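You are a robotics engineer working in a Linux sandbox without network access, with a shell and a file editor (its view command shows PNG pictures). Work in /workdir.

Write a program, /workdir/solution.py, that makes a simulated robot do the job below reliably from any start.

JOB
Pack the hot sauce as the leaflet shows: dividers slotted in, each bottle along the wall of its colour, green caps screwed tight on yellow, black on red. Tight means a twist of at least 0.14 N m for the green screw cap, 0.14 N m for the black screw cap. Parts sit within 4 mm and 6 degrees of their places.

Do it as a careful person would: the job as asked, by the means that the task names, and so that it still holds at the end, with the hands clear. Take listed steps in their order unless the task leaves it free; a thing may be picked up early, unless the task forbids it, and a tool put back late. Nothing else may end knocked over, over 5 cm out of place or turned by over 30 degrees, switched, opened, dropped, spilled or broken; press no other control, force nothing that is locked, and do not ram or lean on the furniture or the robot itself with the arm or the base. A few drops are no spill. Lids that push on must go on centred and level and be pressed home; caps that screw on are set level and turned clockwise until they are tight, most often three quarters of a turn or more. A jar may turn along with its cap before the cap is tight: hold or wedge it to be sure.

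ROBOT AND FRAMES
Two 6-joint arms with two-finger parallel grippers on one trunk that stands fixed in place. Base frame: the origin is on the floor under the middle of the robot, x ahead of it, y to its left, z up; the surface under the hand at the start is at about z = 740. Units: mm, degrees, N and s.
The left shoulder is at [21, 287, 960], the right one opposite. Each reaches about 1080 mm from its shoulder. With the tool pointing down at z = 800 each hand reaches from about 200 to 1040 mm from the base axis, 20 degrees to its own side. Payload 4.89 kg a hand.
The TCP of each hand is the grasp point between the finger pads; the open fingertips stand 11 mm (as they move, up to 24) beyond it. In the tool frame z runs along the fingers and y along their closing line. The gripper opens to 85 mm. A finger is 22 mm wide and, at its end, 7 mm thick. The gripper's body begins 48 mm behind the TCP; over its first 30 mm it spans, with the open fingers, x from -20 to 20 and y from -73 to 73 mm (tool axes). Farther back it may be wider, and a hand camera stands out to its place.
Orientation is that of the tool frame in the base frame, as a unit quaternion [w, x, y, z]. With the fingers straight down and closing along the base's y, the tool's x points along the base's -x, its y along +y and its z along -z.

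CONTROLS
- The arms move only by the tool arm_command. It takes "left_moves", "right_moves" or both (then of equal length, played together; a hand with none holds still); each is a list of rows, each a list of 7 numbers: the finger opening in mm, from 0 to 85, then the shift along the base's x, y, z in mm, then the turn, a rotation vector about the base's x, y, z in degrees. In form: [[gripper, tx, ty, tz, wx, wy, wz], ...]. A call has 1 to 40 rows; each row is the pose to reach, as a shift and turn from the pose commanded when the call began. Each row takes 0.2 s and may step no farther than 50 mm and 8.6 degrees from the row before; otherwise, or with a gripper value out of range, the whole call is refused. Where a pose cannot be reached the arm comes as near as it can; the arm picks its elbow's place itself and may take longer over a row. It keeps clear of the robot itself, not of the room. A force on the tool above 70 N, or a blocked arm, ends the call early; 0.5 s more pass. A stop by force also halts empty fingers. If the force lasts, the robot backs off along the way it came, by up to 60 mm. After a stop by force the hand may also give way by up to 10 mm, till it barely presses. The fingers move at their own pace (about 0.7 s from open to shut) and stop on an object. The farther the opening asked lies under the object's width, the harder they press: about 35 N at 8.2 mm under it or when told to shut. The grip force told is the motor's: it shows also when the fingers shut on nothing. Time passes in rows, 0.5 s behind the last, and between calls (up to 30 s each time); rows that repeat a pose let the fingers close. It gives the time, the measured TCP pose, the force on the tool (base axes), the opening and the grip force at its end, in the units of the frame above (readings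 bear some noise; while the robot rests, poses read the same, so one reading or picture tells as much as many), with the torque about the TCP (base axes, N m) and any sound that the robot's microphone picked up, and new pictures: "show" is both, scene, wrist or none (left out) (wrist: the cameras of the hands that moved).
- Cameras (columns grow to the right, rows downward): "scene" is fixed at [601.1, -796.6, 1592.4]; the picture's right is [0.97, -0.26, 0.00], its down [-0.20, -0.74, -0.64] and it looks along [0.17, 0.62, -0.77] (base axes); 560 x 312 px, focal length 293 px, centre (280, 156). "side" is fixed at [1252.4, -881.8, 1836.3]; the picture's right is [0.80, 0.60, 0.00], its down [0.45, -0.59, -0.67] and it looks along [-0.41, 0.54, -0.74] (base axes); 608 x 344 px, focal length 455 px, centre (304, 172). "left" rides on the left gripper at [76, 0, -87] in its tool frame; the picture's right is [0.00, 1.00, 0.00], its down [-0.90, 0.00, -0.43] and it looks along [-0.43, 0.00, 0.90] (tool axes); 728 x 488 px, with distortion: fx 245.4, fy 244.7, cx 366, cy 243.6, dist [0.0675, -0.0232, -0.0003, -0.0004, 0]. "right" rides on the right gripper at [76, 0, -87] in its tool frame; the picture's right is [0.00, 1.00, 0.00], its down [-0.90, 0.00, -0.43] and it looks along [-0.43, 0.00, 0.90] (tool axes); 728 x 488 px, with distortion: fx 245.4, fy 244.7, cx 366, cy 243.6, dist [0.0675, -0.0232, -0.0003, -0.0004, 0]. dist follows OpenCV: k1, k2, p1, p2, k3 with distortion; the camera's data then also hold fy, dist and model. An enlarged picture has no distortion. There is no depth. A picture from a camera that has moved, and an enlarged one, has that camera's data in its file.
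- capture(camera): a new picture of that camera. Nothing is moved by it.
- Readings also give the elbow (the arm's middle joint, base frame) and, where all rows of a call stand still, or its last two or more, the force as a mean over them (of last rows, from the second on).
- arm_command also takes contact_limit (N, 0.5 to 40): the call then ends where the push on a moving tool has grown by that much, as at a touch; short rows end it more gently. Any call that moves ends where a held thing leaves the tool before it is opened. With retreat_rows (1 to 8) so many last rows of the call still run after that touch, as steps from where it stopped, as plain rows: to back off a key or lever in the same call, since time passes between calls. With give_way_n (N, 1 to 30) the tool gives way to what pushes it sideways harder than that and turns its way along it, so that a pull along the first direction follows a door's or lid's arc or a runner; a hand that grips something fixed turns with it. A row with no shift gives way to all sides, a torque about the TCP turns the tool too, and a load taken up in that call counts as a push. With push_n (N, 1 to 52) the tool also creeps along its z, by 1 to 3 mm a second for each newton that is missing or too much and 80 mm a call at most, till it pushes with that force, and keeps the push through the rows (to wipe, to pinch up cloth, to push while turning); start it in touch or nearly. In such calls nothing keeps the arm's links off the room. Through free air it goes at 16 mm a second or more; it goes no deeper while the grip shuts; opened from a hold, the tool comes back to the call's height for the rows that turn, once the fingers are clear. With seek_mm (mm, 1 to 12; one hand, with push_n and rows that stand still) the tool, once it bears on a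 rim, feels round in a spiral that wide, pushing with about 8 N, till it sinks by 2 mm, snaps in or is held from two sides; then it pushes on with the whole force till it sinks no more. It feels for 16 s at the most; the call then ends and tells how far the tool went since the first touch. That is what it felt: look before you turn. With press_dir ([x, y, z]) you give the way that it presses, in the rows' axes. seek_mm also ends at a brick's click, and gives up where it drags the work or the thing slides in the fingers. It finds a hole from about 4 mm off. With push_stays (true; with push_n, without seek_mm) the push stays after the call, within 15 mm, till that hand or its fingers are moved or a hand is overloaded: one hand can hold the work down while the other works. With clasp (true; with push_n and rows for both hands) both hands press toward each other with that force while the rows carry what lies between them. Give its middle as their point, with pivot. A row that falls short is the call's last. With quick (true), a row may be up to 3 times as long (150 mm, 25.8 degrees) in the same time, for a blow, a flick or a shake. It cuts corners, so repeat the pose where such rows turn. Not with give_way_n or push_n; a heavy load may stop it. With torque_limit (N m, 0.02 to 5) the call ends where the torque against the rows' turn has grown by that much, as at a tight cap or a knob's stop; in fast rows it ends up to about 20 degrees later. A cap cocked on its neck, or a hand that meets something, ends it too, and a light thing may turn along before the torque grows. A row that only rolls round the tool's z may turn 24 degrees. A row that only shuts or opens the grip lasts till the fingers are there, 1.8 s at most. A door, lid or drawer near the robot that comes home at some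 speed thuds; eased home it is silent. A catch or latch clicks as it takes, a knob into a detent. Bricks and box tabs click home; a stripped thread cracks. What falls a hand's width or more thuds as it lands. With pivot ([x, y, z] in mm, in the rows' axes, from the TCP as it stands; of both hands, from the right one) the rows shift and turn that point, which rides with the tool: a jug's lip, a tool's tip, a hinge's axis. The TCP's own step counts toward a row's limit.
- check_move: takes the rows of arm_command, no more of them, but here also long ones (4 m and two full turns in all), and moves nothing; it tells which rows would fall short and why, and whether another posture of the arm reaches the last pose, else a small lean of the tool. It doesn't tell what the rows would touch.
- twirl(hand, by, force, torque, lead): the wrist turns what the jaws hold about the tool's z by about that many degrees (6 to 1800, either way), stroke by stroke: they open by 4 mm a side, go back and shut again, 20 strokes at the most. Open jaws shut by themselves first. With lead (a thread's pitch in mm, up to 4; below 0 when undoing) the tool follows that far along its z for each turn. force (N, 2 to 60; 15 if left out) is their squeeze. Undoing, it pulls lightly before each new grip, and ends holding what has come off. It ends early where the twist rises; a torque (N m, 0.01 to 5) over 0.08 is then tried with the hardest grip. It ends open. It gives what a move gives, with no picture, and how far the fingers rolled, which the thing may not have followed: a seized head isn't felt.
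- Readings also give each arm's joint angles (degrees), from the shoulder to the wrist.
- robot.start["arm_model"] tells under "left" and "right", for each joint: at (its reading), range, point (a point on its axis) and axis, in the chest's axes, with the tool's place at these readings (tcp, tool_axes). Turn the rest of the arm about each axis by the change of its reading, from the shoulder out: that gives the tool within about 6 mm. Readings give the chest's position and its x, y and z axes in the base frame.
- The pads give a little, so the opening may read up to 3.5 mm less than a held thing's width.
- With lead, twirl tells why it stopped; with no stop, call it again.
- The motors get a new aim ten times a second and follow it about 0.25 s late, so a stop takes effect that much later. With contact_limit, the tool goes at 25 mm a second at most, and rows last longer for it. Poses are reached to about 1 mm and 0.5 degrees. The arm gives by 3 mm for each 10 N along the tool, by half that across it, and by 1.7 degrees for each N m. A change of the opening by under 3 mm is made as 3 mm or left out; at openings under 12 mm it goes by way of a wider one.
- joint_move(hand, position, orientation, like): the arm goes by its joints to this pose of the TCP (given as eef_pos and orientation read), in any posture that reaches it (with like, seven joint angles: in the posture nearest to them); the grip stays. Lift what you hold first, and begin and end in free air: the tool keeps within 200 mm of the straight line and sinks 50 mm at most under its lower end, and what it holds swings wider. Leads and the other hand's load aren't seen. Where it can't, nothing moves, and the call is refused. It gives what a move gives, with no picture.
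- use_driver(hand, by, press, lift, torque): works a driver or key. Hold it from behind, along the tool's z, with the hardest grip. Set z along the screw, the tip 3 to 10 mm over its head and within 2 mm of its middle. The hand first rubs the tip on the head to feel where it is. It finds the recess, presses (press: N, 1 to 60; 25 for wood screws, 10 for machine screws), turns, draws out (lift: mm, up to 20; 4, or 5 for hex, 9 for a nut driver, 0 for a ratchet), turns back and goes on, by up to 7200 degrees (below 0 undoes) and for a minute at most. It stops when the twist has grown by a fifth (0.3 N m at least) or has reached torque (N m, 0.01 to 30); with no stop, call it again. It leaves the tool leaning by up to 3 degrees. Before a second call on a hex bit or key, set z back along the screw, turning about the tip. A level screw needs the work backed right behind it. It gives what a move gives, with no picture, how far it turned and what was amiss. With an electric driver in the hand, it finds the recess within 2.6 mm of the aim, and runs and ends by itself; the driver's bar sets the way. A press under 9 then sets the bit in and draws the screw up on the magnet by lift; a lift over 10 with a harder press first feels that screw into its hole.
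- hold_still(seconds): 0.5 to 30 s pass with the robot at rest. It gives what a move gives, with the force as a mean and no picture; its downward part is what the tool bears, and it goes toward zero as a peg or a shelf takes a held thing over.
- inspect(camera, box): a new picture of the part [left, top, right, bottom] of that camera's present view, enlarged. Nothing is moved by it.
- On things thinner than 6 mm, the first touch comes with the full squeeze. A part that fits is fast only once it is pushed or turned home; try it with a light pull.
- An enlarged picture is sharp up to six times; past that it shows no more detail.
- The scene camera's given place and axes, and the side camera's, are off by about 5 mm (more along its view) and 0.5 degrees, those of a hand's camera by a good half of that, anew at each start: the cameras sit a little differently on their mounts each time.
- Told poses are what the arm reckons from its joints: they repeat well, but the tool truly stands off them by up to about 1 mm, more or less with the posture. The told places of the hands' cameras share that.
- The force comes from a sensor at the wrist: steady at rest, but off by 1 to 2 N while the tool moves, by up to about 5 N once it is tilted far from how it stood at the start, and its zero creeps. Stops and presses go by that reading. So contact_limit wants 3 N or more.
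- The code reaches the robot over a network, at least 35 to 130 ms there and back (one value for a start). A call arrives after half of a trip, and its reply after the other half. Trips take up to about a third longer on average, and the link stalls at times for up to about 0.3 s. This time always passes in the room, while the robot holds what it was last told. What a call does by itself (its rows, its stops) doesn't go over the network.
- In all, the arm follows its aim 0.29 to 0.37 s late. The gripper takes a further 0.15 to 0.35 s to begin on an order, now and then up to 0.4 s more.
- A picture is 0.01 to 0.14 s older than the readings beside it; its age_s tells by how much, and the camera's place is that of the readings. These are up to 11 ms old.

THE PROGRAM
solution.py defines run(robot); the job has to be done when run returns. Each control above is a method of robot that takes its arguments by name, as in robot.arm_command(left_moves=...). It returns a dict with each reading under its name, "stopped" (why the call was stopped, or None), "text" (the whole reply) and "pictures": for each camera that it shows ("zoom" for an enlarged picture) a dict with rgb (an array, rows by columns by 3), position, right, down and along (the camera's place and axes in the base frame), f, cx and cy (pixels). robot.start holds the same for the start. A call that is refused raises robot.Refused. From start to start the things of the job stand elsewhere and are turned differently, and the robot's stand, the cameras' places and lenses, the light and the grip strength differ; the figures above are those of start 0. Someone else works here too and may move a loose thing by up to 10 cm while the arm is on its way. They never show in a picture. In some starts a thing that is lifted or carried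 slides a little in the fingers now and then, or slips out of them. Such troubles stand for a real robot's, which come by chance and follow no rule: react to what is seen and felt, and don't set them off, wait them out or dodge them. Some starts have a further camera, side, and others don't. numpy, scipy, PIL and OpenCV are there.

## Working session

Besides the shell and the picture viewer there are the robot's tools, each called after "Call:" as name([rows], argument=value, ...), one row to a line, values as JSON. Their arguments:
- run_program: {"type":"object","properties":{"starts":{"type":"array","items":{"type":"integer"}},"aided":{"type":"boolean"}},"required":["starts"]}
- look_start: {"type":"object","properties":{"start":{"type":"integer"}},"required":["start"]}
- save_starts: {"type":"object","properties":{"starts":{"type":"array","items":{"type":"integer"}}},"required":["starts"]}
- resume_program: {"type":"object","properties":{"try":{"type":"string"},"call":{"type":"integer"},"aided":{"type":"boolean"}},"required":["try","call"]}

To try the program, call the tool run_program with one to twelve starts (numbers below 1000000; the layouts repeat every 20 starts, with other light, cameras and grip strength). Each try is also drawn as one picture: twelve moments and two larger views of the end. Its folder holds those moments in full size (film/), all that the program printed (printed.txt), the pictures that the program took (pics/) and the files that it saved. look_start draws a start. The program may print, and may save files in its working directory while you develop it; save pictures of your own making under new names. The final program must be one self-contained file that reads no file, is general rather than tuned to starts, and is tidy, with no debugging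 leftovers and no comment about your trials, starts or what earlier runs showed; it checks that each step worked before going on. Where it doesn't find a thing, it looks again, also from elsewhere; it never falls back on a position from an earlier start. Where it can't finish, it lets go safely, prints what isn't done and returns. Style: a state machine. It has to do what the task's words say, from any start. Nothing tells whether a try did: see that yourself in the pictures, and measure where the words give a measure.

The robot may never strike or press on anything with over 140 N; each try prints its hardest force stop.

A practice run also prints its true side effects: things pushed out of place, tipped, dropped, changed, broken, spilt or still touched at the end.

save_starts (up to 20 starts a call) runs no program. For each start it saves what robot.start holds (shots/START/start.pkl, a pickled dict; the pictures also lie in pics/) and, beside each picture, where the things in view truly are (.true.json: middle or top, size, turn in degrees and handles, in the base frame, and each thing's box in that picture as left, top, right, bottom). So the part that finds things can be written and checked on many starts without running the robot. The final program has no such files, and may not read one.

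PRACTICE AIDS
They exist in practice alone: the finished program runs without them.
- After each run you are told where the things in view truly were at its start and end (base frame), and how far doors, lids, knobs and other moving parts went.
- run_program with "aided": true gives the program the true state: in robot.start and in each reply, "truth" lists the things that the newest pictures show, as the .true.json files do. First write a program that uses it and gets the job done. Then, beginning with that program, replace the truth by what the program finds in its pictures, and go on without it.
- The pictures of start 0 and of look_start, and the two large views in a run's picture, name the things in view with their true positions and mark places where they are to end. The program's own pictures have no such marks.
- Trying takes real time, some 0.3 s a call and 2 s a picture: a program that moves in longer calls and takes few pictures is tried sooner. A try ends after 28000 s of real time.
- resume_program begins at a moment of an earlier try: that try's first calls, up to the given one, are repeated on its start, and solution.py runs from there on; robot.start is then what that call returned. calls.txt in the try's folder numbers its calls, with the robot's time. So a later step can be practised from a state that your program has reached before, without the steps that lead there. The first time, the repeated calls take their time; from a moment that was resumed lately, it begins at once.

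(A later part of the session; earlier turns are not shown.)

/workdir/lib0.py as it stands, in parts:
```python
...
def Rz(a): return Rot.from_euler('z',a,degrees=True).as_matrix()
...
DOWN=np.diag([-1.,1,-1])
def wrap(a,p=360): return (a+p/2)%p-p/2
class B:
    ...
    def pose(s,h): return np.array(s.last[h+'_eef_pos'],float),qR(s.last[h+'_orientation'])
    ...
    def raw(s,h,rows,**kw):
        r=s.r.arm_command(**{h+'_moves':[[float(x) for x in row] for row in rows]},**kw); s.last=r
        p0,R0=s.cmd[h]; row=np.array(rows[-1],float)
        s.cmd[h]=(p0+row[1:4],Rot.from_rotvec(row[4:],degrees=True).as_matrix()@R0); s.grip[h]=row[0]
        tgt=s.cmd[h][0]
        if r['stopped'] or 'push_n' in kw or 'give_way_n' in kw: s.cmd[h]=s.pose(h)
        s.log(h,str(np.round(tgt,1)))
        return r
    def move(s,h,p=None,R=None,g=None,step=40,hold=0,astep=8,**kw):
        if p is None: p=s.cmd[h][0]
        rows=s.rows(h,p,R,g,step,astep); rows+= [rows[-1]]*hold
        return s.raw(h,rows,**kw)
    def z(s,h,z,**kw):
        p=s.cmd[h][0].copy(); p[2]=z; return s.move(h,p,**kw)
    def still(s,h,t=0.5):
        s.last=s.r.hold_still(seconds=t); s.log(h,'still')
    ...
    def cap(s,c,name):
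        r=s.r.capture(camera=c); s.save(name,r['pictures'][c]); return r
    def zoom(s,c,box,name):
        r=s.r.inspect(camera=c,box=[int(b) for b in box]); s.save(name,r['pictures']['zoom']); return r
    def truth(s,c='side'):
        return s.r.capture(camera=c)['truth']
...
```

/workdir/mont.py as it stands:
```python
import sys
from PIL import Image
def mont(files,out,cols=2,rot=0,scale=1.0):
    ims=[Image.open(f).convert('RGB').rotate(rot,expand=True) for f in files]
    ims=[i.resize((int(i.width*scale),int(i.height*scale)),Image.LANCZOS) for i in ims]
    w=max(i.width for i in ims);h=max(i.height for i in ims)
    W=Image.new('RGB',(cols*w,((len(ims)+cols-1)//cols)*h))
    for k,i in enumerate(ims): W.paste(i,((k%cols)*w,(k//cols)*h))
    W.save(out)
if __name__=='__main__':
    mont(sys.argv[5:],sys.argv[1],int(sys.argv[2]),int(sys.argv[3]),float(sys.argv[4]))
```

Call:
resume_program(try="005_start6", call=131, aided=true)

```text
start 6: the program ran to its end; ended at 316 s after 62 calls; force stops 2, the hardest at 106 N; side effects: none; picture: runs/006_start6/film.png
truly, at the start (base frame, mm): sauce carton middle [594.0, 19.0, 777.0], turned 106.0 degrees; long divider middle [707.0, 250.0, 776.0], turned -90.0 degrees; short divider middle [665.0, 250.0, 776.0], turned -90.0 degrees; short divider middle [623.0, 250.0, 776.0], turned -90.0 degrees; yellow sauce bottle middle [436.0, -175.0, 810.0], turned -45.0 degrees; yellow sauce bottle middle [525.0, -406.0, 810.0], turned 22.0 degrees; yellow sauce bottle middle [737.0, -7.0, 810.0], turned -106.0 degrees; red sauce bottle middle [746.0, -432.0, 810.0], turned -36.0 degrees; red sauce bottle middle [729.0, -241.0, 810.0], turned 32.0 degrees; red sauce bottle middle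 [535.0, -249.0, 810.0], turned 85.0 degrees; green screw cap middle [403.0, 262.0, 748.0], turned 74.0 degrees; green screw cap middle [443.0, -340.0, 748.0], turned -49.0 degrees; green screw cap middle [554.0, 236.0, 748.0], turned -141.0 degrees; black screw cap middle [417.0, -5.0, 748.0], turned -127.0 degrees; black screw cap middle [397.0, -60.0, 748.0], turned -96.0 degrees; black screw cap middle [466.0, 343.0, 748.0], turned -4.0 degrees
truly, at the end (base frame, mm): sauce carton middle [510.0, -340.0, 774.0], turned 131.0 degrees; long divider middle [509.0, -340.0, 776.0], turned -49.0 degrees; short divider middle [527.0, -359.0, 776.0], turned 41.0 degrees; short divider middle [493.0, -320.0, 776.0], turned 41.0 degrees; yellow sauce bottle middle [435.0, -175.0, 810.0], turned -45.0 degrees; yellow sauce bottle middle [685.0, -465.0, 763.0], turned 12.0 degrees; yellow sauce bottle middle [743.0, 1.0, 810.0], turned -89.0 degrees; red sauce bottle middle [525.0, -394.0, 814.0], turned -8.0 degrees; red sauce bottle middle [492.0, -356.0, 814.0], turned 55.0 degrees; red sauce bottle middle [458.0, -318.0, 814.0], turned 104.0 degrees; green screw cap middle [403.0, 262.0, 748.0], turned 74.0 degrees; green screw cap middle [571.0, -222.0, 748.0], turned -99.0 degrees; green screw cap middle [554.0, 236.0, 748.0], turned -141.0 degrees; black screw cap middle [587.0, -37.0, 751.0], turned 83.0 degrees; black screw cap middle [557.0, 61.0, 751.0], turned -66.0 degrees; black screw cap middle [466.0, 343.0, 748.0], turned -4.0 degrees
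4.8, -59.9, 956.4] F [-0.4, -0.1, -0.5] T [0.01, -0.07, 0.0] op 29.0 40.5 j6 31.4 t 291.6 stops so far: 2, the hardest at 106 N
r [555.  61. 960.] at [553.5, 60.9, 955.9] F [-0.8, -0.5, -0.2] T [0.04, -0.12, 0.0] op 29.0 40.6 j6 -137.3 t 297.1 stops so far: 2, the hardest at 106 N
{'name': 'yellow sauce bottle', 'centre': [743.0, 1.0, 810.0], 'size': [45.0, 45.0, 140.0], 'yaw': -89.0, 'tilt': 0, 'foot_top_z': [740.0, 880.0]}
r [555.  61. 920.] at [553.4, 61.2, 916.7] F [0.0, -0.3, 0.1] T [0.04, 0.0, 0.01] op 29.0 40.6 j6 -137.3 t 298.3 stops so far: 2, the hardest at 106 N
r [555.  61. 895.] at [553.6, 61.4, 891.5] F [-0.4, -0.1, 0.2] T [0.01, -0.07, 0.01] op 29.0 41.0 j6 -137.3 t 301.6 stops so far: 2, the hardest at 106 N
r [555.  61. 895.] at [553.5, 61.4, 867.5] F [-0.7, -0.4, 0.3] T [0.04, -0.11, 0.01] op 29.0 40.3 j6 -117.3 t 303.0 stops so far: 2, the hardest at 106 N
r [553.5  61.4 867.5] at [553.3, 61.4, 842.9] F [-0.2, -0.4, 0.0] T [0.04, -0.04, 0.01] op 29.0 40.0 j6 -97.2 t 304.5 stops so far: 2, the hardest at 106 N
    [743.0, 1.0, 810.0] -89.0 [552.0, 63.0, 828.0] 34.0 0 [819.0, 836.0]
r [553.3  61.4 842.9] at [553.6, 61.6, 819.7] F [-0.2, -0.1, 0.3] T [0.02, -0.03, 0.01] op 29.0 40.7 j6 -77.2 t 306.1 stops so far: 2, the hardest at 106 N
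r [553.6  61.6 819.7] at [553.5, 61.3, 794.9] F [-0.3, -0.6, 0.3] T [0.08, -0.05, 0.01] op 29.0 40.1 j6 -57.2 t 307.6 stops so far: 2, the hardest at 106 N
    [743.0, 1.0, 810.0] -89.0 [554.0, 63.0, 780.0] -6.0 0 [771.0, 788.0]
r [553.5  61.3 794.9] at [553.7, 61.5, 771.5] F [-0.3, 0.2, 0.2] T [-0.03, -0.05, 0.0] op 29.0 39.9 j6 -37.3 t 309.1 stops so far: 2, the hardest at 106 N
r [553.7  61.5 771.5] at [553.6, 60.9, 766.5] F [-10.1, -10.2, 35.5] T [-0.34, 0.33, 0.29] op 29.0 41.0 j6 -17.5 t 310.6 stops so far: 2, the hardest at 106 N
    [743.0, 1.0, 810.0] -89.0 [555.0, 62.0, 751.0] -46.0 0 [743.0, 760.0]
r [553.6  60.9 766.5] at [554.6, 58.9, 766.6] F [-7.1, -17.3, 36.5] T [-0.13, 0.52, 0.36] op 29.0 40.3 j6 2.4 t 312.2 stops so far: 2, the hardest at 106 N
r [554.6  58.9 766.6] at [554.9, 59.7, 766.5] F [-0.4, -0.1, -0.2] T [0.0, -0.05, 0.01] op 40.2 0.0 j6 2.5 t 314.3 stops so far: 2, the hardest at 106 N
r [ 554.6   58.9 1000. ] at [553.5, 61.9, 984.7] F [-0.3, -0.6, -0.4] T [0.07, -0.05, -0.02] op 40.2 0.0 j6 2.8 t 316.2 stops so far: 2, the hardest at 106 N
{'name': 'black screw cap', 'centre': [557.0, 61.0, 751.0], 'size': [30.0, 30.0, 17.0], 'yaw': -66.0, 'tilt': 0, 'foot_top_z': [743.0, 760.0]}
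```

```bash
cd /workdir; R=runs/006_start6; head -22 $R/printed.txt | cut -c1-420
```

```text
r [ 607.2   74.9 1000. ] at [607.4, 75.1, 1000.2] F [-0.1, -0.3, -0.4] T [0.05, -0.03, 0.01] op 42.3 0.1 j6 33.0 t 231.9 stops so far: 2, the hardest at 106 N
r [ 417.   -5. 1000.] at [417.2, -5.3, 999.2] F [-0.1, 0.4, -0.2] T [-0.05, -0.02, 0.0] op 45.5 0.1 j6 34.9 t 233.8 stops so far: 2, the hardest at 106 N
r [417.  -5. 850.] at [417.4, -5.2, 850.3] F [0.3, 0.1, 0.1] T [-0.01, 0.04, 0.01] op 45.5 0.0 j6 34.9 t 235.7 stops so far: 2, the hardest at 106 N
r [417.   -5.  766.6] at [417.7, -4.8, 766.7] F [-0.1, -0.3, 0.2] T [0.05, -0.03, 0.01] op 45.5 0.1 j6 34.9 t 237.7 stops so far: 2, the hardest at 106 N
r [417.   -5.  766.6] at [417.8, -4.8, 766.8] F [-0.1, -0.2, -0.1] T [0.03, -0.01, 0.01] op 29.0 40.8 j6 34.9 t 239.3 stops so far: 2, the hardest at 106 N
r [417.  -5. 960.] at [417.2, -5.2, 960.0] F [-0.4, -0.1, -1.1] T [0.01, -0.06, 0.0] op 29.0 40.4 j6 34.9 t 241.0 stops so far: 2, the hardest at 106 N
r [584. -37. 960.] at [584.5, -36.9, 959.6] F [-0.2, 0.0, -0.5] T [-0.02, -0.02, 0.0] op 29.0 40.7 j6 -145.5 t 247.1 stops so far: 2, the hardest at 106 N
{'name': 'yellow sauce bottle', 'centre': [743.0, 1.0, 810.0], 'size': [45.0, 45.0, 140.0], 'yaw': -89.0, 'tilt': 0, 'foot_top_z': [740.0, 880.0]}
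r [584. -37. 920.] at [584.2, -36.9, 919.4] F [-0.2, 0.2, 0.1] T [-0.04, -0.03, 0.0] op 29.0 41.0 j6 -146.0 t 248.3 stops so far: 2, the hardest at 106 N
r [584. -37. 895.] at [584.7, -36.8, 895.0] F [-0.2, -0.1, 0.0] T [0.01, -0.03, 0.0] op 29.0 40.7 j6 -146.0 t 251.6 stops so far: 2, the hardest at 106 N
r [584. -37. 895.] at [584.7, -36.9, 883.3] F [0.1, 0.4, 0.0] T [-0.07, 0.01, 0.0] op 29.0 41.0 j6 -125.9 t 253.1 stops so far: 2, the hardest at 106 N
r [584.7 -36.9 883.3] at [585.0, -36.8, 870.5] F [0.0, -0.2, 0.2] T [0.03, 0.0, 0.01] op 29.0 41.1 j6 -106.0 t 254.6 stops so far: 2, the hardest at 106 N
    [743.0, 1.0, 810.0] -89.0 [586.0, -38.0, 852.0] 3.0 0 [844.0, 861.0]
r [585.  -36.8 870.5] at [585.0, -36.8, 857.5] F [0.1, -0.5, 0.5] T [0.05, 0.01, 0.0] op 29.0 40.4 j6 -85.9 t 256.1 stops so far: 2, the hardest at 106 N
r [585.  -36.8 857.5] at [585.0, -37.0, 846.4] F [-0.1, -0.4, 0.4] T [0.05, -0.01, 0.01] op 29.0 40.8 j6 -65.9 t 257.6 stops so far: 2, the hardest at 106 N
    [743.0, 1.0, 810.0] -89.0 [585.0, -38.0, 828.0] -37.0 0 [820.0, 837.0]
r [585.  -37.  846.4] at [584.8, -36.9, 833.6] F [-0.1, -0.1, 0.2] T [0.02, -0.02, 0.0] op 29.0 41.4 j6 -45.8 t 259.2 stops so far: 2, the hardest at 106 N
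r [584.8 -36.9 833.6] at [584.9, -36.9, 821.4] F [-0.2, -0.2, 0.0] T [0.02, -0.03, 0.02] op 29.0 40.7 j6 -25.9 t 260.7 stops so far: 2, the hardest at 106 N
    [743.0, 1.0, 810.0] -89.0 [584.0, -38.0, 803.0] -77.0 0 [794.0, 812.0]
r [584.9 -36.9 821.4] at [584.9, -37.0, 809.6] F [0.2, -0.2, -0.2] T [0.01, 0.02, 0.01] op 29.0 41.2 j6 -6.0 t 262.3 stops so far: 2, the hardest at 106 N
r [584.9 -37.  809.6] at [585.1, -37.0, 797.7] F [0.2, -0.4, 0.3] T [0.05, 0.01, 0.0] op 29.0 40.8 j6 14.2 t 263.7 stops so far: 2, the hardest at 106 N
    [743.0, 1.0, 810.0] -89.0 [584.0, -37.0, 779.0] -117.0 0 [771.0, 788.0]
```

View /workdir/runs/006_start6/film.png

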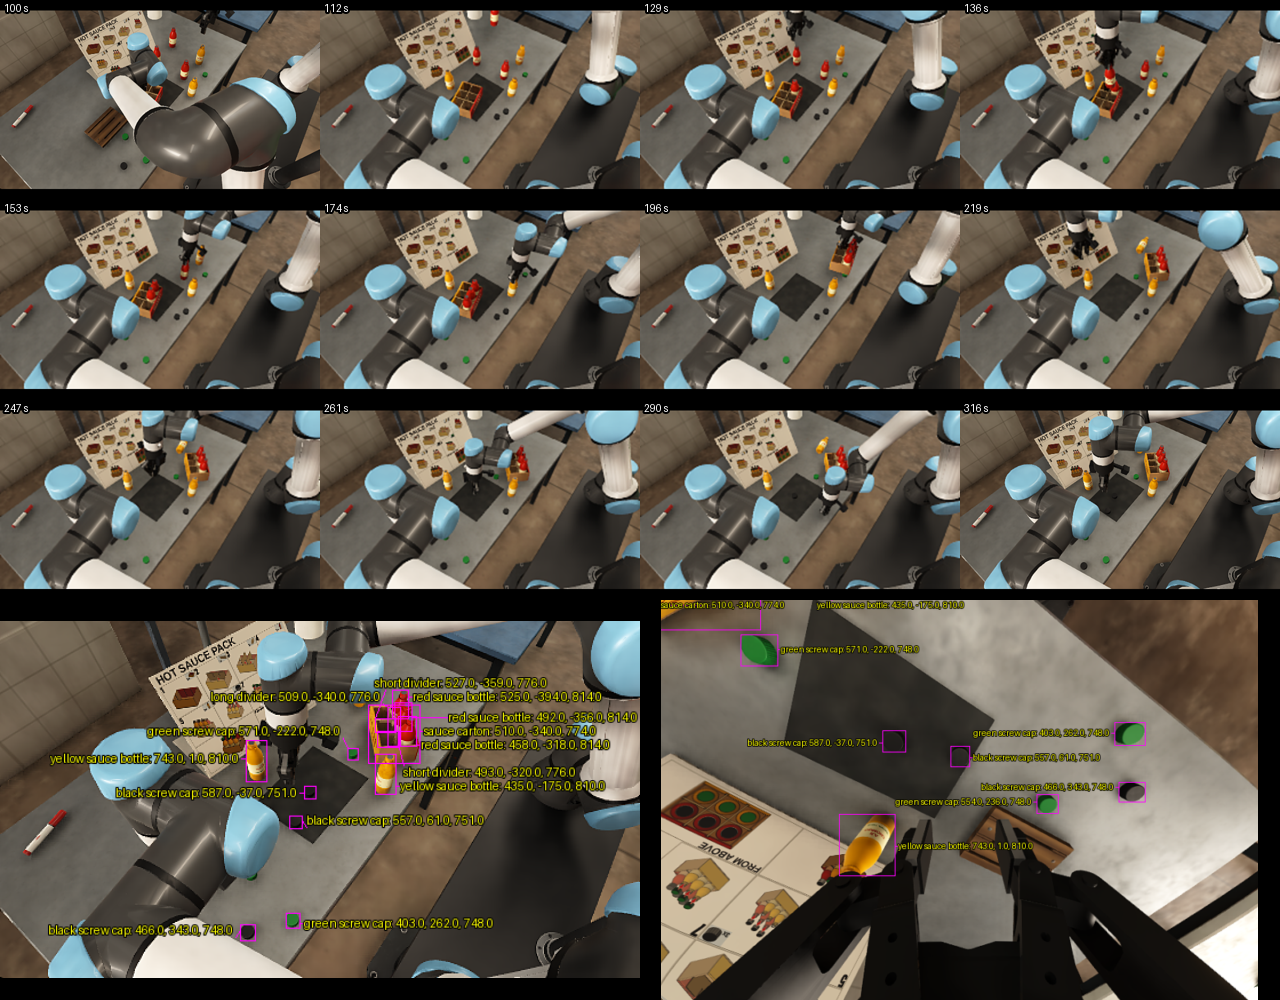

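```bash
cd /workdir
cat > aid_base.py <<'E'
def near(T,name,p): return min([t for t in T if name in t['name']],key=lambda t:np.linalg.norm(np.array(t['centre'][:2])-p[:2]))
def fill(b,T,nb=6):
    C=[t for t in T if t['name']=='sauce carton'][0]; c=np.array(C['centre'][:2]); yaw=C['yaw']
    ex=Rz(yaw)[:2,0]; ey=Rz(yaw)[:2,1]
    b.move('right',[500,-350,1050],DOWN)
    h='left'
    divs=sorted([t for t in T if 'divider' in t['name']],key=lambda t:-t['centre'][0])
    for i,D in enumerate(divs):
        d=np.array(D['centre'][:2])
        b.z(h,980)
        b.move(h,[*d,980],Rz(-90)@DOWN,g=22)
        b.z(h,808+24-20,step=25)
        b.move(h,g=0)
        b.z(h,980,step=25)
        psi=wrap(yaw+(0 if i==0 else 90)+60,180)-60
        q=c+ex*[0,-25.5,25.5][i]
        b.move(h,[*q,980],Rz(psi)@DOWN)
        b.z(h,885,hold=2)
        b.z(h,812 if i==0 else 837,step=4,contact_limit=8)
        b.move(h,g=15)
    b.z(h,1000); b.move(h,[500,350,1050],DOWN)
    h='right'
    bots=[t for t in T if 'bottle' in t['name']]
    bots.sort(key=lambda t:t['name'])
    cells=[]
    for i,D in enumerate(bots[:nb]):
        d=np.array(D['centre'][:2])
        b.z(h,1000)
        b.move(h,[*d,1000],DOWN,g=45)
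        depth=16
        b.z(h,880+23.7-depth,step=25)
        b.move(h,g=0)
        b.z(h,1060,step=25)
        q=c+ex*51*(i%3-1)+ey*25.5*(1 if i<3 else -1); cells.append(q)
        b.move(h,[*q,1060],DOWN)
        b.z(h,811+140+23.7-depth+10,hold=2)
        b.z(h,880,step=4,contact_limit=8)
        b.move(h,g=40)
    b.z(h,1000)
    return cells
E
cat lib0.py aid_base.py > solution.py; cat >> solution.py <<'E'
def run(robot):
    b=B(robot); T=robot.start['truth']
    cells=fill(b,T)
    print('=====CAPS')
    h='right'
    for i,(cp,bp,push) in enumerate([((417,-5),cells[0],8),((397,-60),cells[2],35)]):
        b.move(h,[*cp,1000],DOWN,g=45)
        b.z(h,850,hold=2)
        if i==0: b.cap(h,'c_over')
        b.z(h,740+3+23.6,step=20)
        b.move(h,g=0,hold=1)
        b.z(h,960)
        if i==0: b.cap(h,'c_held'); b.zoom(h,[290,230,440,330],'c_heldz')
        b.move(h,[*bp,960],Rz(170)@DOWN,hold=2)
        r=b.cap(h,f'c_neck{i}'); T=r['truth']; print(near(T,'bottle',np.array(bp)))
        b.z(h,920)
        b.z(h,895,step=2,contact_limit=5)
        for k in range(16):
            b.raw(h,[[0,0,0,0,0,0,-10],[0,0,0,0,0,0,-20],[0,0,0,0,0,0,-20],[0,0,0,0,0,0,-20]],push_n=push)
            if k%2==1:
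                T=b.truth('right'); B_=near(T,'bottle',np.array(bp)); C_=near(T,'cap',np.array(bp)); print('   ',B_['centre'],B_['yaw'],C_['centre'],C_['yaw'],C_['tilt'],C_['foot_top_z'])
            if abs(b.last[h+'_torque'][2])>0.35: break
        b.move(h,g=40,hold=1)
        b.z(h,1000)
        r=b.cap(h,f'c_done{i}'); print(near(r['truth'],'cap',np.array(bp)))
E
```

```text
(no output)
```

Call:
run_program(starts=[6], aided=true)

```text
start 6: the program ran to its end; ended at 279 s after 160 calls; force stops 0; side effects: none; picture: runs/007_start6/film.png
truly, at the start (base frame, mm): sauce carton middle [594.0, 19.0, 777.0], turned 106.0 degrees; long divider middle [707.0, 250.0, 776.0], turned -90.0 degrees; short divider middle [665.0, 250.0, 776.0], turned -90.0 degrees; short divider middle [623.0, 250.0, 776.0], turned -90.0 degrees; yellow sauce bottle middle [436.0, -175.0, 810.0], turned -45.0 degrees; yellow sauce bottle middle [525.0, -406.0, 810.0], turned 22.0 degrees; yellow sauce bottle middle [737.0, -7.0, 810.0], turned -106.0 degrees; red sauce bottle middle [746.0, -432.0, 810.0], turned -36.0 degrees; red sauce bottle middle [729.0, -241.0, 810.0], turned 32.0 degrees; red sauce bottle middle [535.0, -249.0, 810.0], turned 85.0 degrees; green screw cap middle [403.0, 262.0, 748.0], turned 74.0 degrees; green screw cap middle [443.0, -340.0, 748.0], turned -49.0 degrees; green screw cap middle [554.0, 236.0, 748.0], turned -141.0 degrees; black screw cap middle [417.0, -5.0, 748.0], turned -127.0 degrees; black screw cap middle [397.0, -60.0, 748.0], turned -96.0 degrees; black screw cap middle [466.0, 343.0, 748.0], turned -4.0 degrees
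truly, at the end (base frame, mm): sauce carton middle [594.0, 26.0, 777.0], turned 102.0 degrees; long divider middle [594.0, 26.0, 779.0], turned -78.0 degrees; short divider middle [599.0, 1.0, 779.0], turned 12.0 degrees; short divider middle [588.0, 52.0, 779.0], turned 12.0 degrees; yellow sauce bottle middle [629.0, -19.0, 817.0], turned -49.0 degrees; yellow sauce bottle middle [620.0, 31.0, 817.0], turned 18.0 degrees; yellow sauce bottle middle [609.0, 81.0, 817.0], turned -110.0 degrees; red sauce bottle middle [580.0, -30.0, 817.0], turned -52.0 degrees; red sauce bottle middle [569.0, 21.0, 817.0], turned 28.0 degrees; red sauce bottle middle [557.0, 72.0, 817.0], turned 51.0 degrees; green screw cap middle [403.0, 262.0, 748.0], turned 74.0 degrees; green screw cap middle [443.0, -340.0, 748.0], turned -49.0 degrees; green screw cap middle [554.0, 236.0, 748.0], turned -141.0 degrees; black screw cap middle [580.0, -29.0, 884.0], turned 79.0 degrees; black screw cap middle [433.0, -145.0, 748.0], turned -104.0 degrees; black screw cap middle [466.0, 343.0, 748.0], turned -4.0 degrees
16, -0.13, 0.2] op 0.0 31.1 j6 -57.5 t 256.3 
    [556.0, 63.0, 816.0] 69.0 [583.0, -36.0, 884.0] 82.0 0 [875.0, 892.0]
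r [558.6  61.6 909.5] at [558.3, 60.0, 909.5] F [2.7, -4.3, 34.1] T [-0.29, -0.05, 0.18] op 0.0 31.3 j6 -37.4 t 257.8 
r [558.3  60.  909.5] at [557.9, 60.2, 909.5] F [1.7, -4.5, 33.8] T [-0.31, 0.15, 0.14] op 0.0 30.9 j6 -17.4 t 259.3 
    [554.0, 64.0, 816.0] 58.0 [582.0, -35.0, 884.0] 82.0 0 [875.0, 892.0]
r [557.9  60.2 909.5] at [557.6, 59.7, 909.7] F [-0.4, -6.5, 34.9] T [-0.2, 0.22, 0.15] op 0.0 30.1 j6 2.5 t 260.9 
r [557.6  59.7 909.7] at [557.1, 59.7, 909.8] F [-0.3, -6.7, 34.4] T [-0.19, 0.21, 0.14] op 0.0 31.1 j6 22.6 t 262.4 
    [553.0, 66.0, 816.0] 57.0 [582.0, -34.0, 884.0] 82.0 0 [875.0, 892.0]
r [557.1  59.7 909.8] at [557.0, 59.6, 909.8] F [0.3, -7.9, 34.3] T [-0.1, 0.29, 0.09] op 0.0 31.3 j6 42.8 t 263.9 
r [557.   59.6 909.8] at [556.5, 59.6, 909.8] F [-1.6, -7.9, 34.6] T [-0.09, 0.2, 0.09] op 0.0 31.4 j6 62.7 t 265.4 
    [554.0, 69.0, 817.0] 56.0 [580.0, -32.0, 884.0] 81.0 0 [875.0, 892.0]
r [556.5  59.6 909.8] at [556.5, 60.1, 909.9] F [-3.7, -7.5, 35.5] T [0.0, 0.33, 0.09] op 0.0 30.9 j6 82.7 t 267.0 
r [556.5  60.1 909.9] at [556.3, 60.7, 910.4] F [-3.2, -6.1, 35.2] T [0.04, 0.18, 0.12] op 0.0 30.7 j6 102.6 t 268.5 
    [556.0, 71.0, 817.0] 55.0 [579.0, -31.0, 884.0] 80.0 0 [875.0, 892.0]
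r [556.3  60.7 910.4] at [556.5, 60.9, 910.4] F [-4.0, -4.0, 35.2] T [0.06, 0.15, 0.16] op 0.0 30.8 j6 122.6 t 270.0 
r [556.5  60.9 910.4] at [556.3, 61.2, 910.2] F [-3.8, -4.5, 35.1] T [0.09, 0.14, 0.16] op 0.0 31.2 j6 142.4 t 271.7 
    [557.0, 72.0, 817.0] 52.0 [579.0, -30.0, 884.0] 79.0 0 [875.0, 892.0]
r [556.3  61.2 910.2] at [555.9, 61.5, 909.6] F [-4.7, -2.3, 34.8] T [0.06, 0.08, 0.12] op 0.0 31.0 j6 162.7 t 273.3 
r [555.9  61.5 909.6] at [555.8, 61.1, 909.5] F [-5.5, -1.8, 34.9] T [0.03, 0.18, 0.14] op 0.0 30.9 j6 175.2 t 274.4 right hand out of reach, approached as far as the arm can: row 2 (row 2: joint 6 at its end (1 is at the shoulder); short by 0.0 mm and 7.0 degrees)
    [557.0, 72.0, 816.0] 51.0 [580.0, -29.0, 884.0] 79.0 0 [875.0, 892.0]
r [555.8  61.1 909.5] at [556.3, 61.5, 910.9] F [0.0, -0.1, -0.7] T [0.0, 0.0, 0.0] op 39.9 0.1 j6 175.3 t 277.2 
r [ 555.8   61.1 1000. ] at [555.3, 60.9, 982.8] F [0.1, -0.5, -0.4] T [0.06, 0.02, -0.01] op 39.9 0.0 j6 175.4 t 279.4 
{'name': 'black screw cap', 'centre': [580.0, -29.0, 884.0], 'size': [30.0, 30.0, 17.0], 'yaw': 79.0, 'tilt': 0, 'foot_top_z': [875.0, 892.0]}
```

```bash
cd /workdir; R=runs/007_start6; sed -n '/=====CAPS/,$p' $R/printed.txt | head -58 | cut -c1-190; python3 mont.py v/a.png 2 0 1 $R/c_over.png $R/c_heldz.png $R/c_neck0.png $R/c_done0.png
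```

```text
=====CAPS
r [ 417.   -5. 1000.] at [416.4, -5.9, 999.9] F [-0.1, 0.0, -0.1] T [0.01, -0.02, 0.0] op 44.8 0.0 j6 35.1 t 184.4 
r [417.  -5. 850.] at [416.8, -5.6, 849.7] F [0.0, -0.2, 0.6] T [0.02, -0.01, 0.01] op 44.8 0.1 j6 35.0 t 186.3 
r [417.   -5.  766.6] at [416.7, -5.2, 766.1] F [0.0, 0.2, 0.0] T [-0.03, 0.0, 0.01] op 44.8 0.0 j6 35.1 t 188.3 
r [417.   -5.  766.6] at [416.6, -5.3, 766.1] F [0.0, 0.1, 0.4] T [-0.01, -0.01, 0.01] op 29.0 41.0 j6 35.1 t 190.0 
r [417.  -5. 960.] at [416.5, -5.2, 960.0] F [0.2, 0.1, -0.5] T [-0.01, 0.01, 0.01] op 29.0 40.8 j6 35.1 t 191.7 
r [583.5 -37.1 960. ] at [583.3, -37.0, 959.6] F [-0.3, -0.2, -0.1] T [0.0, -0.04, 0.0] op 29.0 40.6 j6 -145.6 t 197.8 
{'name': 'red sauce bottle', 'centre': [583.0, -37.0, 817.0], 'size': [45.0, 45.0, 140.0], 'yaw': -36.0, 'tilt': 0, 'foot_top_z': [747.0, 887.0]}
r [583.5 -37.1 920. ] at [583.2, -36.9, 919.9] F [-0.1, 0.3, 0.3] T [-0.04, -0.02, 0.01] op 29.0 40.9 j6 -145.5 t 199.0 
r [583.5 -37.1 895. ] at [583.5, -37.3, 903.9] F [-0.4, -0.4, 0.7] T [0.02, -0.01, 0.02] op 29.0 40.7 j6 -145.6 t 201.8 stopped in row 11 (right hand): the force on the tool changed by as mu
r [583.5 -37.3 903.9] at [583.3, -36.7, 903.6] F [0.3, 0.7, 7.9] T [-0.1, 0.03, 0.03] op 29.0 41.2 j6 -125.8 t 203.3 
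r [583.3 -36.7 903.6] at [583.3, -36.7, 903.4] F [-0.3, 1.2, 8.6] T [0.05, 0.04, 0.03] op 29.0 40.9 j6 -105.8 t 204.8 
    [583.0, -37.0, 817.0] -43.0 [583.0, -37.0, 886.0] 3.0 0 [877.0, 894.0]
r [583.3 -36.7 903.4] at [583.3, -36.8, 903.2] F [0.5, 0.3, 8.4] T [-0.07, 0.05, 0.02] op 29.0 40.8 j6 -85.5 t 206.4 
r [583.3 -36.8 903.2] at [583.5, -36.7, 903.1] F [-1.0, -1.1, 8.9] T [-0.03, 0.08, 0.03] op 29.0 40.4 j6 -65.8 t 207.9 
    [584.0, -37.0, 817.0] -44.0 [584.0, -37.0, 886.0] -37.0 0 [877.0, 894.0]
r [583.5 -36.7 903.1] at [583.2, -36.8, 903.1] F [0.3, 0.2, 6.6] T [0.0, -0.01, 0.0] op 29.0 41.7 j6 -45.7 t 209.5 
r [583.2 -36.8 903.1] at [583.5, -36.7, 902.9] F [-0.5, -1.1, 8.6] T [-0.07, 0.17, 0.03] op 29.0 40.9 j6 -25.9 t 211.0 
    [584.0, -37.0, 817.0] -45.0 [584.0, -37.0, 885.0] -77.0 0 [877.0, 894.0]
r [583.5 -36.7 902.9] at [583.4, -36.8, 902.8] F [0.3, 0.1, 8.3] T [-0.05, 0.06, 0.01] op 29.0 40.8 j6 -5.9 t 212.6 
r [583.4 -36.8 902.8] at [583.5, -36.7, 902.6] F [-0.2, -0.4, 6.7] T [-0.08, 0.1, 0.02] op 29.0 40.9 j6 14.2 t 214.0 
    [584.0, -37.0, 817.0] -45.0 [584.0, -37.0, 885.0] -117.0 0 [876.0, 893.0]
r [583.5 -36.7 902.6] at [583.2, -36.9, 902.4] F [0.3, 0.2, 8.6] T [-0.05, 0.03, 0.01] op 29.0 40.7 j6 34.3 t 215.8 
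r [583.2 -36.9 902.4] at [583.2, -36.9, 902.2] F [0.8, -0.1, 8.3] T [0.0, 0.04, 0.01] op 29.0 40.9 j6 54.2 t 217.3 
    [583.0, -37.0, 817.0] -46.0 [583.0, -37.0, 885.0] -157.0 0 [876.0, 893.0]
r [583.2 -36.9 902.2] at [583.2, -36.9, 902.0] F [0.3, 0.3, 8.5] T [-0.07, 0.0, 0.0] op 29.0 41.3 j6 74.1 t 218.9 
r [583.2 -36.9 902. ] at [583.4, -36.7, 901.8] F [0.7, 0.2, 8.2] T [-0.03, 0.04, 0.03] op 29.0 40.9 j6 94.2 t 220.4 
    [583.0, -37.0, 817.0] -46.0 [583.0, -37.0, 884.0] 163.0 0 [876.0, 893.0]
r [583.4 -36.7 901.8] at [583.4, -36.7, 901.7] F [0.6, 0.0, 8.7] T [0.0, 0.04, 0.02] op 29.0 41.4 j6 114.2 t 222.0 
r [583.4 -36.7 901.7] at [583.6, -36.5, 901.5] F [-0.9, -1.3, 8.6] T [-0.02, 0.09, 0.03] op 29.0 40.8 j6 134.4 t 223.5 
    [583.0, -37.0, 817.0] -47.0 [583.0, -37.0, 884.0] 123.0 0 [875.0, 892.0]
r [583.6 -36.5 901.5] at [583.4, -36.8, 901.4] F [0.8, 0.5, 9.1] T [-0.06, 0.07, 0.01] op 29.0 40.7 j6 154.1 t 225.1 
r [583.4 -36.8 901.4] at [583.1, -36.9, 901.1] F [0.8, -0.3, 8.8] T [0.02, 0.05, 0.01] op 29.0 40.4 j6 174.4 t 226.6 
    [583.0, -37.0, 817.0] -48.0 [583.0, -37.0, 884.0] 83.0 0 [875.0, 892.0]
r [583.1 -36.9 901.1] at [583.0, -36.9, 901.2] F [0.1, -0.4, 0.0] T [0.06, 0.0, 0.0] op 39.9 0.1 j6 174.4 t 228.6 
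r [ 583.1  -36.9 1000. ] at [582.7, -37.2, 996.2] F [0.3, -0.3, -0.5] T [0.04, 0.02, 0.0] op 39.9 0.1 j6 174.4 t 229.9 
{'name': 'black screw cap', 'centre': [583.0, -37.0, 884.0], 'size': [30.0, 30.0, 17.0], 'yaw': 83.0, 'tilt': 0, 'foot_top_z': [875.0, 892.0]}
r [ 397.  -60. 1000.] at [397.2, -60.3, 996.4] F [0.0, 0.4, 0.0] T [-0.05, -0.01, 0.0] op 45.1 0.0 j6 30.9 t 234.7 
r [397. -60. 850.] at [396.9, -60.7, 846.6] F [-0.1, 0.0, 0.0] T [-0.02, -0.03, 0.02] op 45.1 0.1 j6 31.1 t 236.5 
r [397.  -60.  766.6] at [397.2, -60.4, 763.0] F [-0.4, -0.1, 0.2] T [0.01, -0.06, 0.0] op 45.1 0.1 j6 31.1 t 238.2 
r [397.  -60.  766.6] at [397.1, -60.5, 763.8] F [-0.7, -0.6, 2.7] T [0.01, -0.01, 0.0] op 0.0 33.6 j6 31.1 t 240.1 
r [397. -60. 960.] at [397.1, -61.0, 956.2] F [0.2, -0.1, -0.5] T [0.01, 0.02, 0.0] op 0.0 33.1 j6 31.1 t 241.8 
r [555.4  61.  960. ] at [555.7, 60.8, 956.2] F [0.0, -0.5, -0.2] T [0.06, 0.01, 0.01] op 0.0 32.3 j6 -137.2 t 247.3 
{'name': 'red sauce bottle', 'centre': [556.0, 62.0, 817.0], 'size': [45.0, 45.0, 140.0], 'yaw': 84.0, 'tilt': 0, 'foot_top_z': [747.0, 887.0]}
r [555.4  61.  920. ] at [555.7, 61.0, 916.9] F [-0.2, 0.0, 0.4] T [0.0, -0.04, 0.0] op 0.0 33.4 j6 -137.2 t 248.4 
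r [555.4  61.  895. ] at [555.5, 61.1, 910.6] F [-0.2, -0.4, 1.4] T [0.03, -0.02, 0.0] op 0.0 33.0 j6 -137.2 t 250.2 stopped in row 6 (right hand): the force on the tool changed by as much a
r [555.5  61.1 910.6] at [556.0, 62.2, 909.5] F [-4.1, -0.9, 32.4] T [0.02, 0.1, 0.15] op 0.0 30.9 j6 -117.5 t 251.7 
r [556.   62.2 909.5] at [557.1, 62.1, 909.3] F [-1.0, -1.6, 34.0] T [-0.03, 0.0, 0.2] op 0.0 31.4 j6 -97.4 t 253.2 
    [557.0, 63.0, 816.0] 75.0 [583.0, -36.0, 884.0] 83.0 0 [875.0, 892.0]
r [557.1  62.1 909.3] at [558.4, 62.1, 909.5] F [0.7, -0.8, 35.9] T [-0.13, -0.13, 0.19] op 0.0 30.9 j6 -77.6 t 254.8 
r [558.4  62.1 909.5] at [558.6, 61.6, 909.5] F [1.5, -2.4, 35.5] T [-0.16, -0.13, 0.2] op 0.0 31.1 j6 -57.5 t 256.3 
    [556.0, 63.0, 816.0] 69.0 [583.0, -36.0, 884.0] 82.0 0 [875.0, 892.0]
r [558.6  61.6 909.5] at [558.3, 60.0, 909.5] F [2.7, -4.3, 34.1] T [-0.29, -0.05, 0.18] op 0.0 31.3 j6 -37.4 t 257.8 
r [558.3  60.  909.5] at [557.9, 60.2, 909.5] F [1.7, -4.5, 33.8] T [-0.31, 0.15, 0.14] op 0.0 30.9 j6 -17.4 t 259.3 
    [554.0, 64.0, 816.0] 58.0 [582.0, -35.0, 884.0] 82.0 0 [875.0, 892.0]
r [557.9  60.2 909.5] at [557.6, 59.7, 909.7] F [-0.4, -6.5, 34.9] T [-0.2, 0.22, 0.15] op 0.0 30.1 j6 2.5 t 260.9 
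r [557.6  59.7 909.7] at [557.1, 59.7, 909.8] F [-0.3, -6.7, 34.4] T [-0.19, 0.21, 0.14] op 0.0 31.1 j6 22.6 t 262.4 
    [553.0, 66.0, 816.0] 57.0 [582.0, -34.0, 884.0] 82.0 0 [875.0, 892.0]
```

View /workdir/v/a.png

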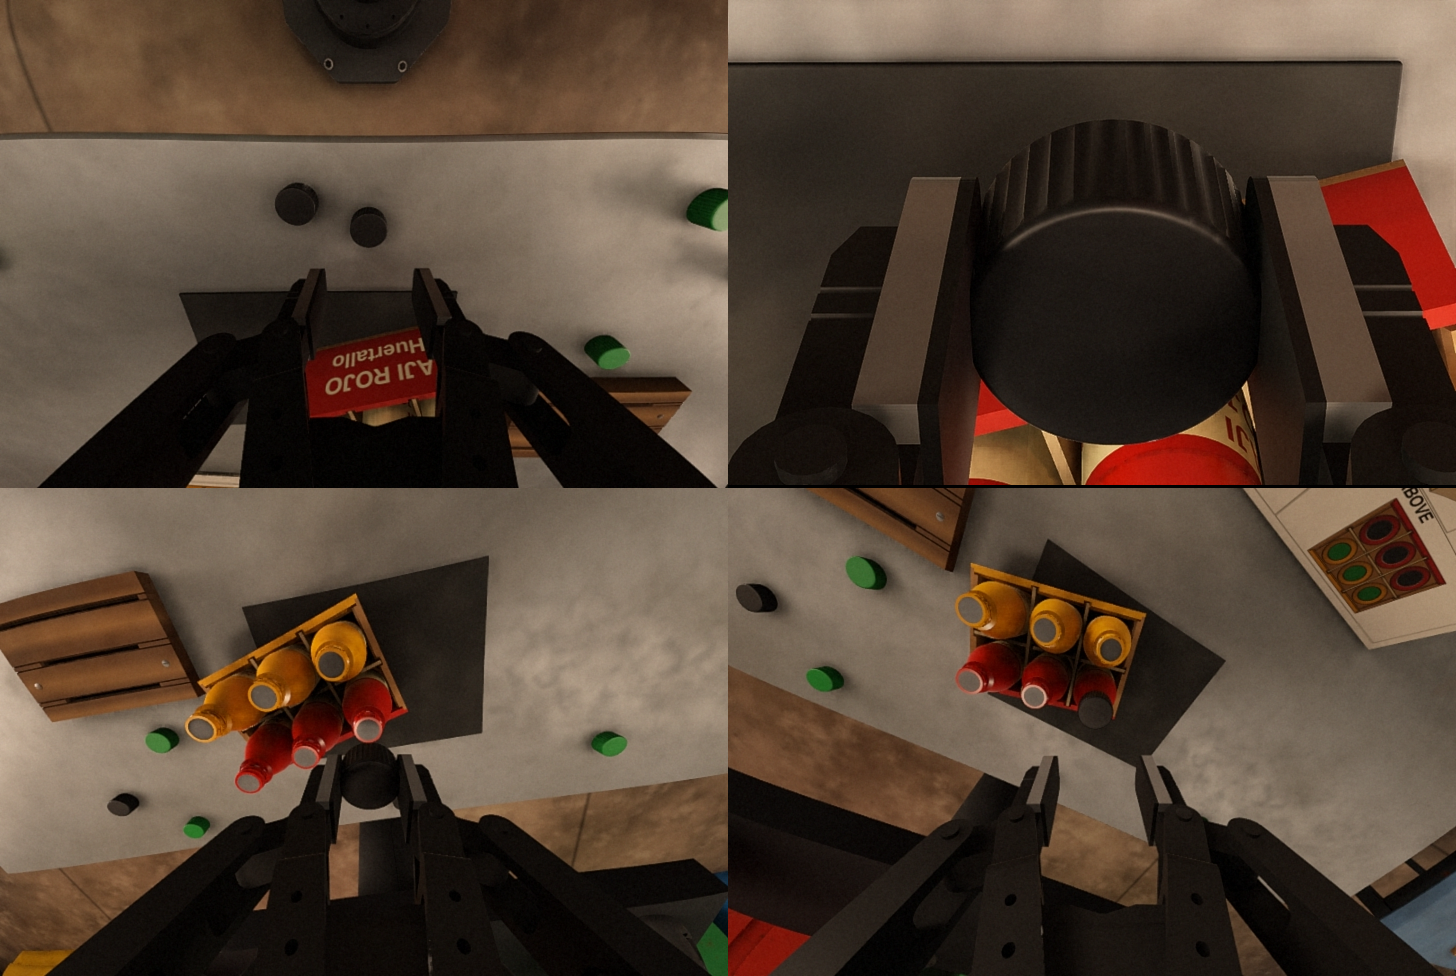

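```bash
cd /workdir
grep -n -B2 -A2 " 184\.[0-9] s" runs/007_start6/calls.txt; cat lib0.py aid_base.py > solution.py; cat >> solution.py <<'E'
def run(robot):
    b=B(robot)
    h='right'
    T=b.truth('right')
    for i,(cp,bp,push) in enumerate([((417,-5),(584,-37),35),((410,-100),(555,61),50),((443,-340),(632,-23),20)]):
        b.move(h,[*cp,1000],DOWN,g=45); b.still(h); b.cmd[h]=(b.pose(h)[0],b.cmd[h][1])
        for k in range(2):
            cp=near(b.truth('right'),'cap',np.array(cp))['centre'][:2]
            b.move(h,[*cp,900-50*k],hold=1)
        b.z(h,740+3+23.6,step=20)
        b.move(h,g=0,hold=1)
        b.z(h,960)
        b.move(h,[*bp,960],Rz(170)@DOWN,hold=2)
        T=b.truth('right'); bp=near(T,'bottle',np.array(bp))['centre'][:2]; print(bp)
        b.move(h,[*bp,920],hold=2)
        b.z(h,895,step=2,contact_limit=5)
        b.raw(h,[[0,0,0,0,0,0,-20*k] for k in range(1,16)],push_n=8,torque_limit=0.1)
        b.move(h,g=38,hold=1)
        b.raw(h,[[38,0,0,0,0,0,20*k] for k in range(1,16)])
        b.move(h,g=0)
        for k in range(24):
            b.raw(h,[[0,0,0,0,0,0,-5],[0,0,0,0,0,0,-10],[0,0,0,0,0,0,-10],[0,0,0,0,0,0,-10]],push_n=push)
            if k%2==1:
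                T=b.truth('right'); B_=near(T,'bottle',np.array(bp)); C_=near(T,'cap',np.array(bp)); print('   ',B_['centre'],B_['yaw'],C_['centre'],C_['yaw'],C_['tilt'],C_['foot_top_z'],'rel',wrap(C_['yaw']-B_['yaw']))
            if abs(b.last[h+'_torque'][2])>0.5: break
        b.move(h,g=40,hold=1)
        b.z(h,1000)
        b.move(h,None,DOWN)
        r=b.cap(h,f'c_done{i}'); print(near(r['truth'],'cap',np.array(bp)))
E
```

```text
84-84 181.3 s arm_command
85-85 182.6 s arm_command
86:86 184.4 s arm_command
87-87 186.3 s arm_command
88-88 186.4 s capture
```

Call:
resume_program(try="007_start6", call=85, aided=true)

```text
start 6: the program ran to its end; ended at 411 s after 172 calls; force stops 0; side effects: none; picture: runs/008_start6/film.png
truly, at the start (base frame, mm): sauce carton middle [594.0, 19.0, 777.0], turned 106.0 degrees; long divider middle [707.0, 250.0, 776.0], turned -90.0 degrees; short divider middle [665.0, 250.0, 776.0], turned -90.0 degrees; short divider middle [623.0, 250.0, 776.0], turned -90.0 degrees; yellow sauce bottle middle [436.0, -175.0, 810.0], turned -45.0 degrees; yellow sauce bottle middle [525.0, -406.0, 810.0], turned 22.0 degrees; yellow sauce bottle middle [737.0, -7.0, 810.0], turned -106.0 degrees; red sauce bottle middle [746.0, -432.0, 810.0], turned -36.0 degrees; red sauce bottle middle [729.0, -241.0, 810.0], turned 32.0 degrees; red sauce bottle middle [535.0, -249.0, 810.0], turned 85.0 degrees; green screw cap middle [403.0, 262.0, 748.0], turned 74.0 degrees; green screw cap middle [443.0, -340.0, 748.0], turned -49.0 degrees; green screw cap middle [554.0, 236.0, 748.0], turned -141.0 degrees; black screw cap middle [417.0, -5.0, 748.0], turned -127.0 degrees; black screw cap middle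 [397.0, -60.0, 748.0], turned -96.0 degrees; black screw cap middle [466.0, 343.0, 748.0], turned -4.0 degrees
truly, at the end (base frame, mm): sauce carton middle [597.0, 21.0, 777.0], turned 101.0 degrees; long divider middle [598.0, 20.0, 779.0], turned -79.0 degrees; short divider middle [602.0, -4.0, 779.0], turned 11.0 degrees; short divider middle [593.0, 46.0, 779.0], turned 11.0 degrees; yellow sauce bottle middle [631.0, -24.0, 817.0], turned -66.0 degrees; yellow sauce bottle middle [623.0, 25.0, 817.0], turned 16.0 degrees; yellow sauce bottle middle [613.0, 76.0, 817.0], turned -112.0 degrees; red sauce bottle middle [584.0, -34.0, 817.0], turned -83.0 degrees; red sauce bottle middle [572.0, 16.0, 817.0], turned 27.0 degrees; red sauce bottle middle [565.0, 65.0, 817.0], turned 169.0 degrees; green screw cap middle [403.0, 262.0, 748.0], turned 74.0 degrees; green screw cap middle [631.0, -24.0, 882.0], turned -60.0 degrees; green screw cap middle [554.0, 236.0, 748.0], turned -141.0 degrees; black screw cap middle [584.0, -34.0, 882.0], turned -140.0 degrees; black screw cap middle [433.0, -145.0, 748.0], turned -104.0 degrees; black screw cap middle [466.0, 343.0, 748.0], turned -4.0 degrees
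-61.0 [632.0, -23.0, 882.0] 60.0 0 [874.0, 891.0] rel 121.0
r [631.4 -23.2 896.8] at [631.7, -23.1, 896.5] F [0.0, 0.2, 21.5] T [-0.01, 0.14, -0.02] op 29.7 40.5 j6 -15.4 t 388.5 
r [631.7 -23.1 896.5] at [631.8, -23.4, 896.4] F [-0.9, 0.4, 19.5] T [0.1, 0.11, -0.01] op 29.7 40.6 j6 -5.3 t 390.0 
    [632.0, -24.0, 817.0] -61.0 [632.0, -24.0, 882.0] 40.0 0 [874.0, 891.0] rel 101.0
r [631.8 -23.4 896.4] at [631.6, -23.1, 896.3] F [-0.1, -0.2, 21.9] T [0.03, 0.08, 0.01] op 29.7 40.9 j6 4.7 t 391.6 
r [631.6 -23.1 896.3] at [631.7, -23.3, 896.2] F [0.3, -0.3, 22.0] T [0.04, 0.13, 0.01] op 29.7 40.8 j6 14.4 t 393.1 
    [632.0, -24.0, 817.0] -62.0 [632.0, -24.0, 882.0] 20.0 0 [874.0, 891.0] rel 82.0
r [631.7 -23.3 896.2] at [631.7, -23.4, 896.1] F [0.9, 0.7, 18.5] T [0.15, -0.1, -0.01] op 29.7 40.9 j6 24.5 t 394.6 
r [631.7 -23.4 896.1] at [631.8, -23.6, 896.0] F [-0.3, 0.2, 21.5] T [0.08, 0.0, 0.01] op 29.7 41.3 j6 34.6 t 396.2 
    [632.0, -24.0, 817.0] -62.0 [632.0, -24.0, 882.0] 0.0 0 [873.0, 891.0] rel 62.0
r [631.8 -23.6 896. ] at [631.4, -23.9, 896.0] F [0.7, -0.1, 20.5] T [0.08, 0.04, -0.01] op 29.7 40.4 j6 44.7 t 397.7 
r [631.4 -23.9 896. ] at [631.5, -24.1, 895.9] F [-0.2, 0.1, 20.4] T [0.01, -0.06, 0.02] op 29.7 40.8 j6 54.4 t 399.2 
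    [632.0, -24.0, 817.0] -63.0 [632.0, -24.0, 882.0] -20.0 0 [873.0, 890.0] rel 43.0
r [631.5 -24.1 895.9] at [631.8, -24.0, 895.9] F [0.4, 1.0, 19.3] T [0.0, -0.15, 0.01] op 29.7 40.4 j6 64.5 t 400.8 
r [631.8 -24.  895.9] at [631.6, -24.4, 895.8] F [0.4, 0.6, 19.0] T [-0.03, 0.01, 0.0] op 29.7 40.7 j6 74.3 t 402.3 
    [632.0, -24.0, 817.0] -64.0 [632.0, -25.0, 882.0] -40.0 0 [873.0, 890.0] rel 24.0
r [631.6 -24.4 895.8] at [631.7, -24.4, 895.6] F [-0.1, -0.1, 21.1] T [0.02, -0.05, 0.02] op 29.7 40.9 j6 84.2 t 403.9 
r [631.7 -24.4 895.6] at [631.7, -24.0, 895.6] F [0.8, -1.0, 19.2] T [-0.13, -0.08, 0.03] op 29.7 40.7 j6 94.1 t 405.4 
    [632.0, -24.0, 817.0] -66.0 [632.0, -24.0, 882.0] -60.0 0 [873.0, 890.0] rel 6.0
r [631.7 -24.  895.6] at [631.8, -23.6, 894.7] F [-0.1, -0.2, 0.3] T [0.02, -0.01, 0.0] op 40.2 0.2 j6 94.3 t 407.4 
r [ 631.7  -24.  1000. ] at [629.6, -24.5, 989.6] F [-0.2, 0.0, -0.5] T [-0.01, -0.03, -0.02] op 40.2 0.1 j6 94.1 t 408.7 
r [ 631.7  -24.  1000. ] at [629.7, -24.4, 989.6] F [-0.3, 0.2, -0.1] T [-0.03, -0.04, -0.01] op 40.2 0.1 j6 23.9 t 411.1 
{'name': 'green screw cap', 'centre': [631.0, -24.0, 882.0], 'size': [30.0, 30.0, 17.0], 'yaw': -60.0, 'tilt': 0, 'foot_top_z': [873.0, 890.0]}
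```

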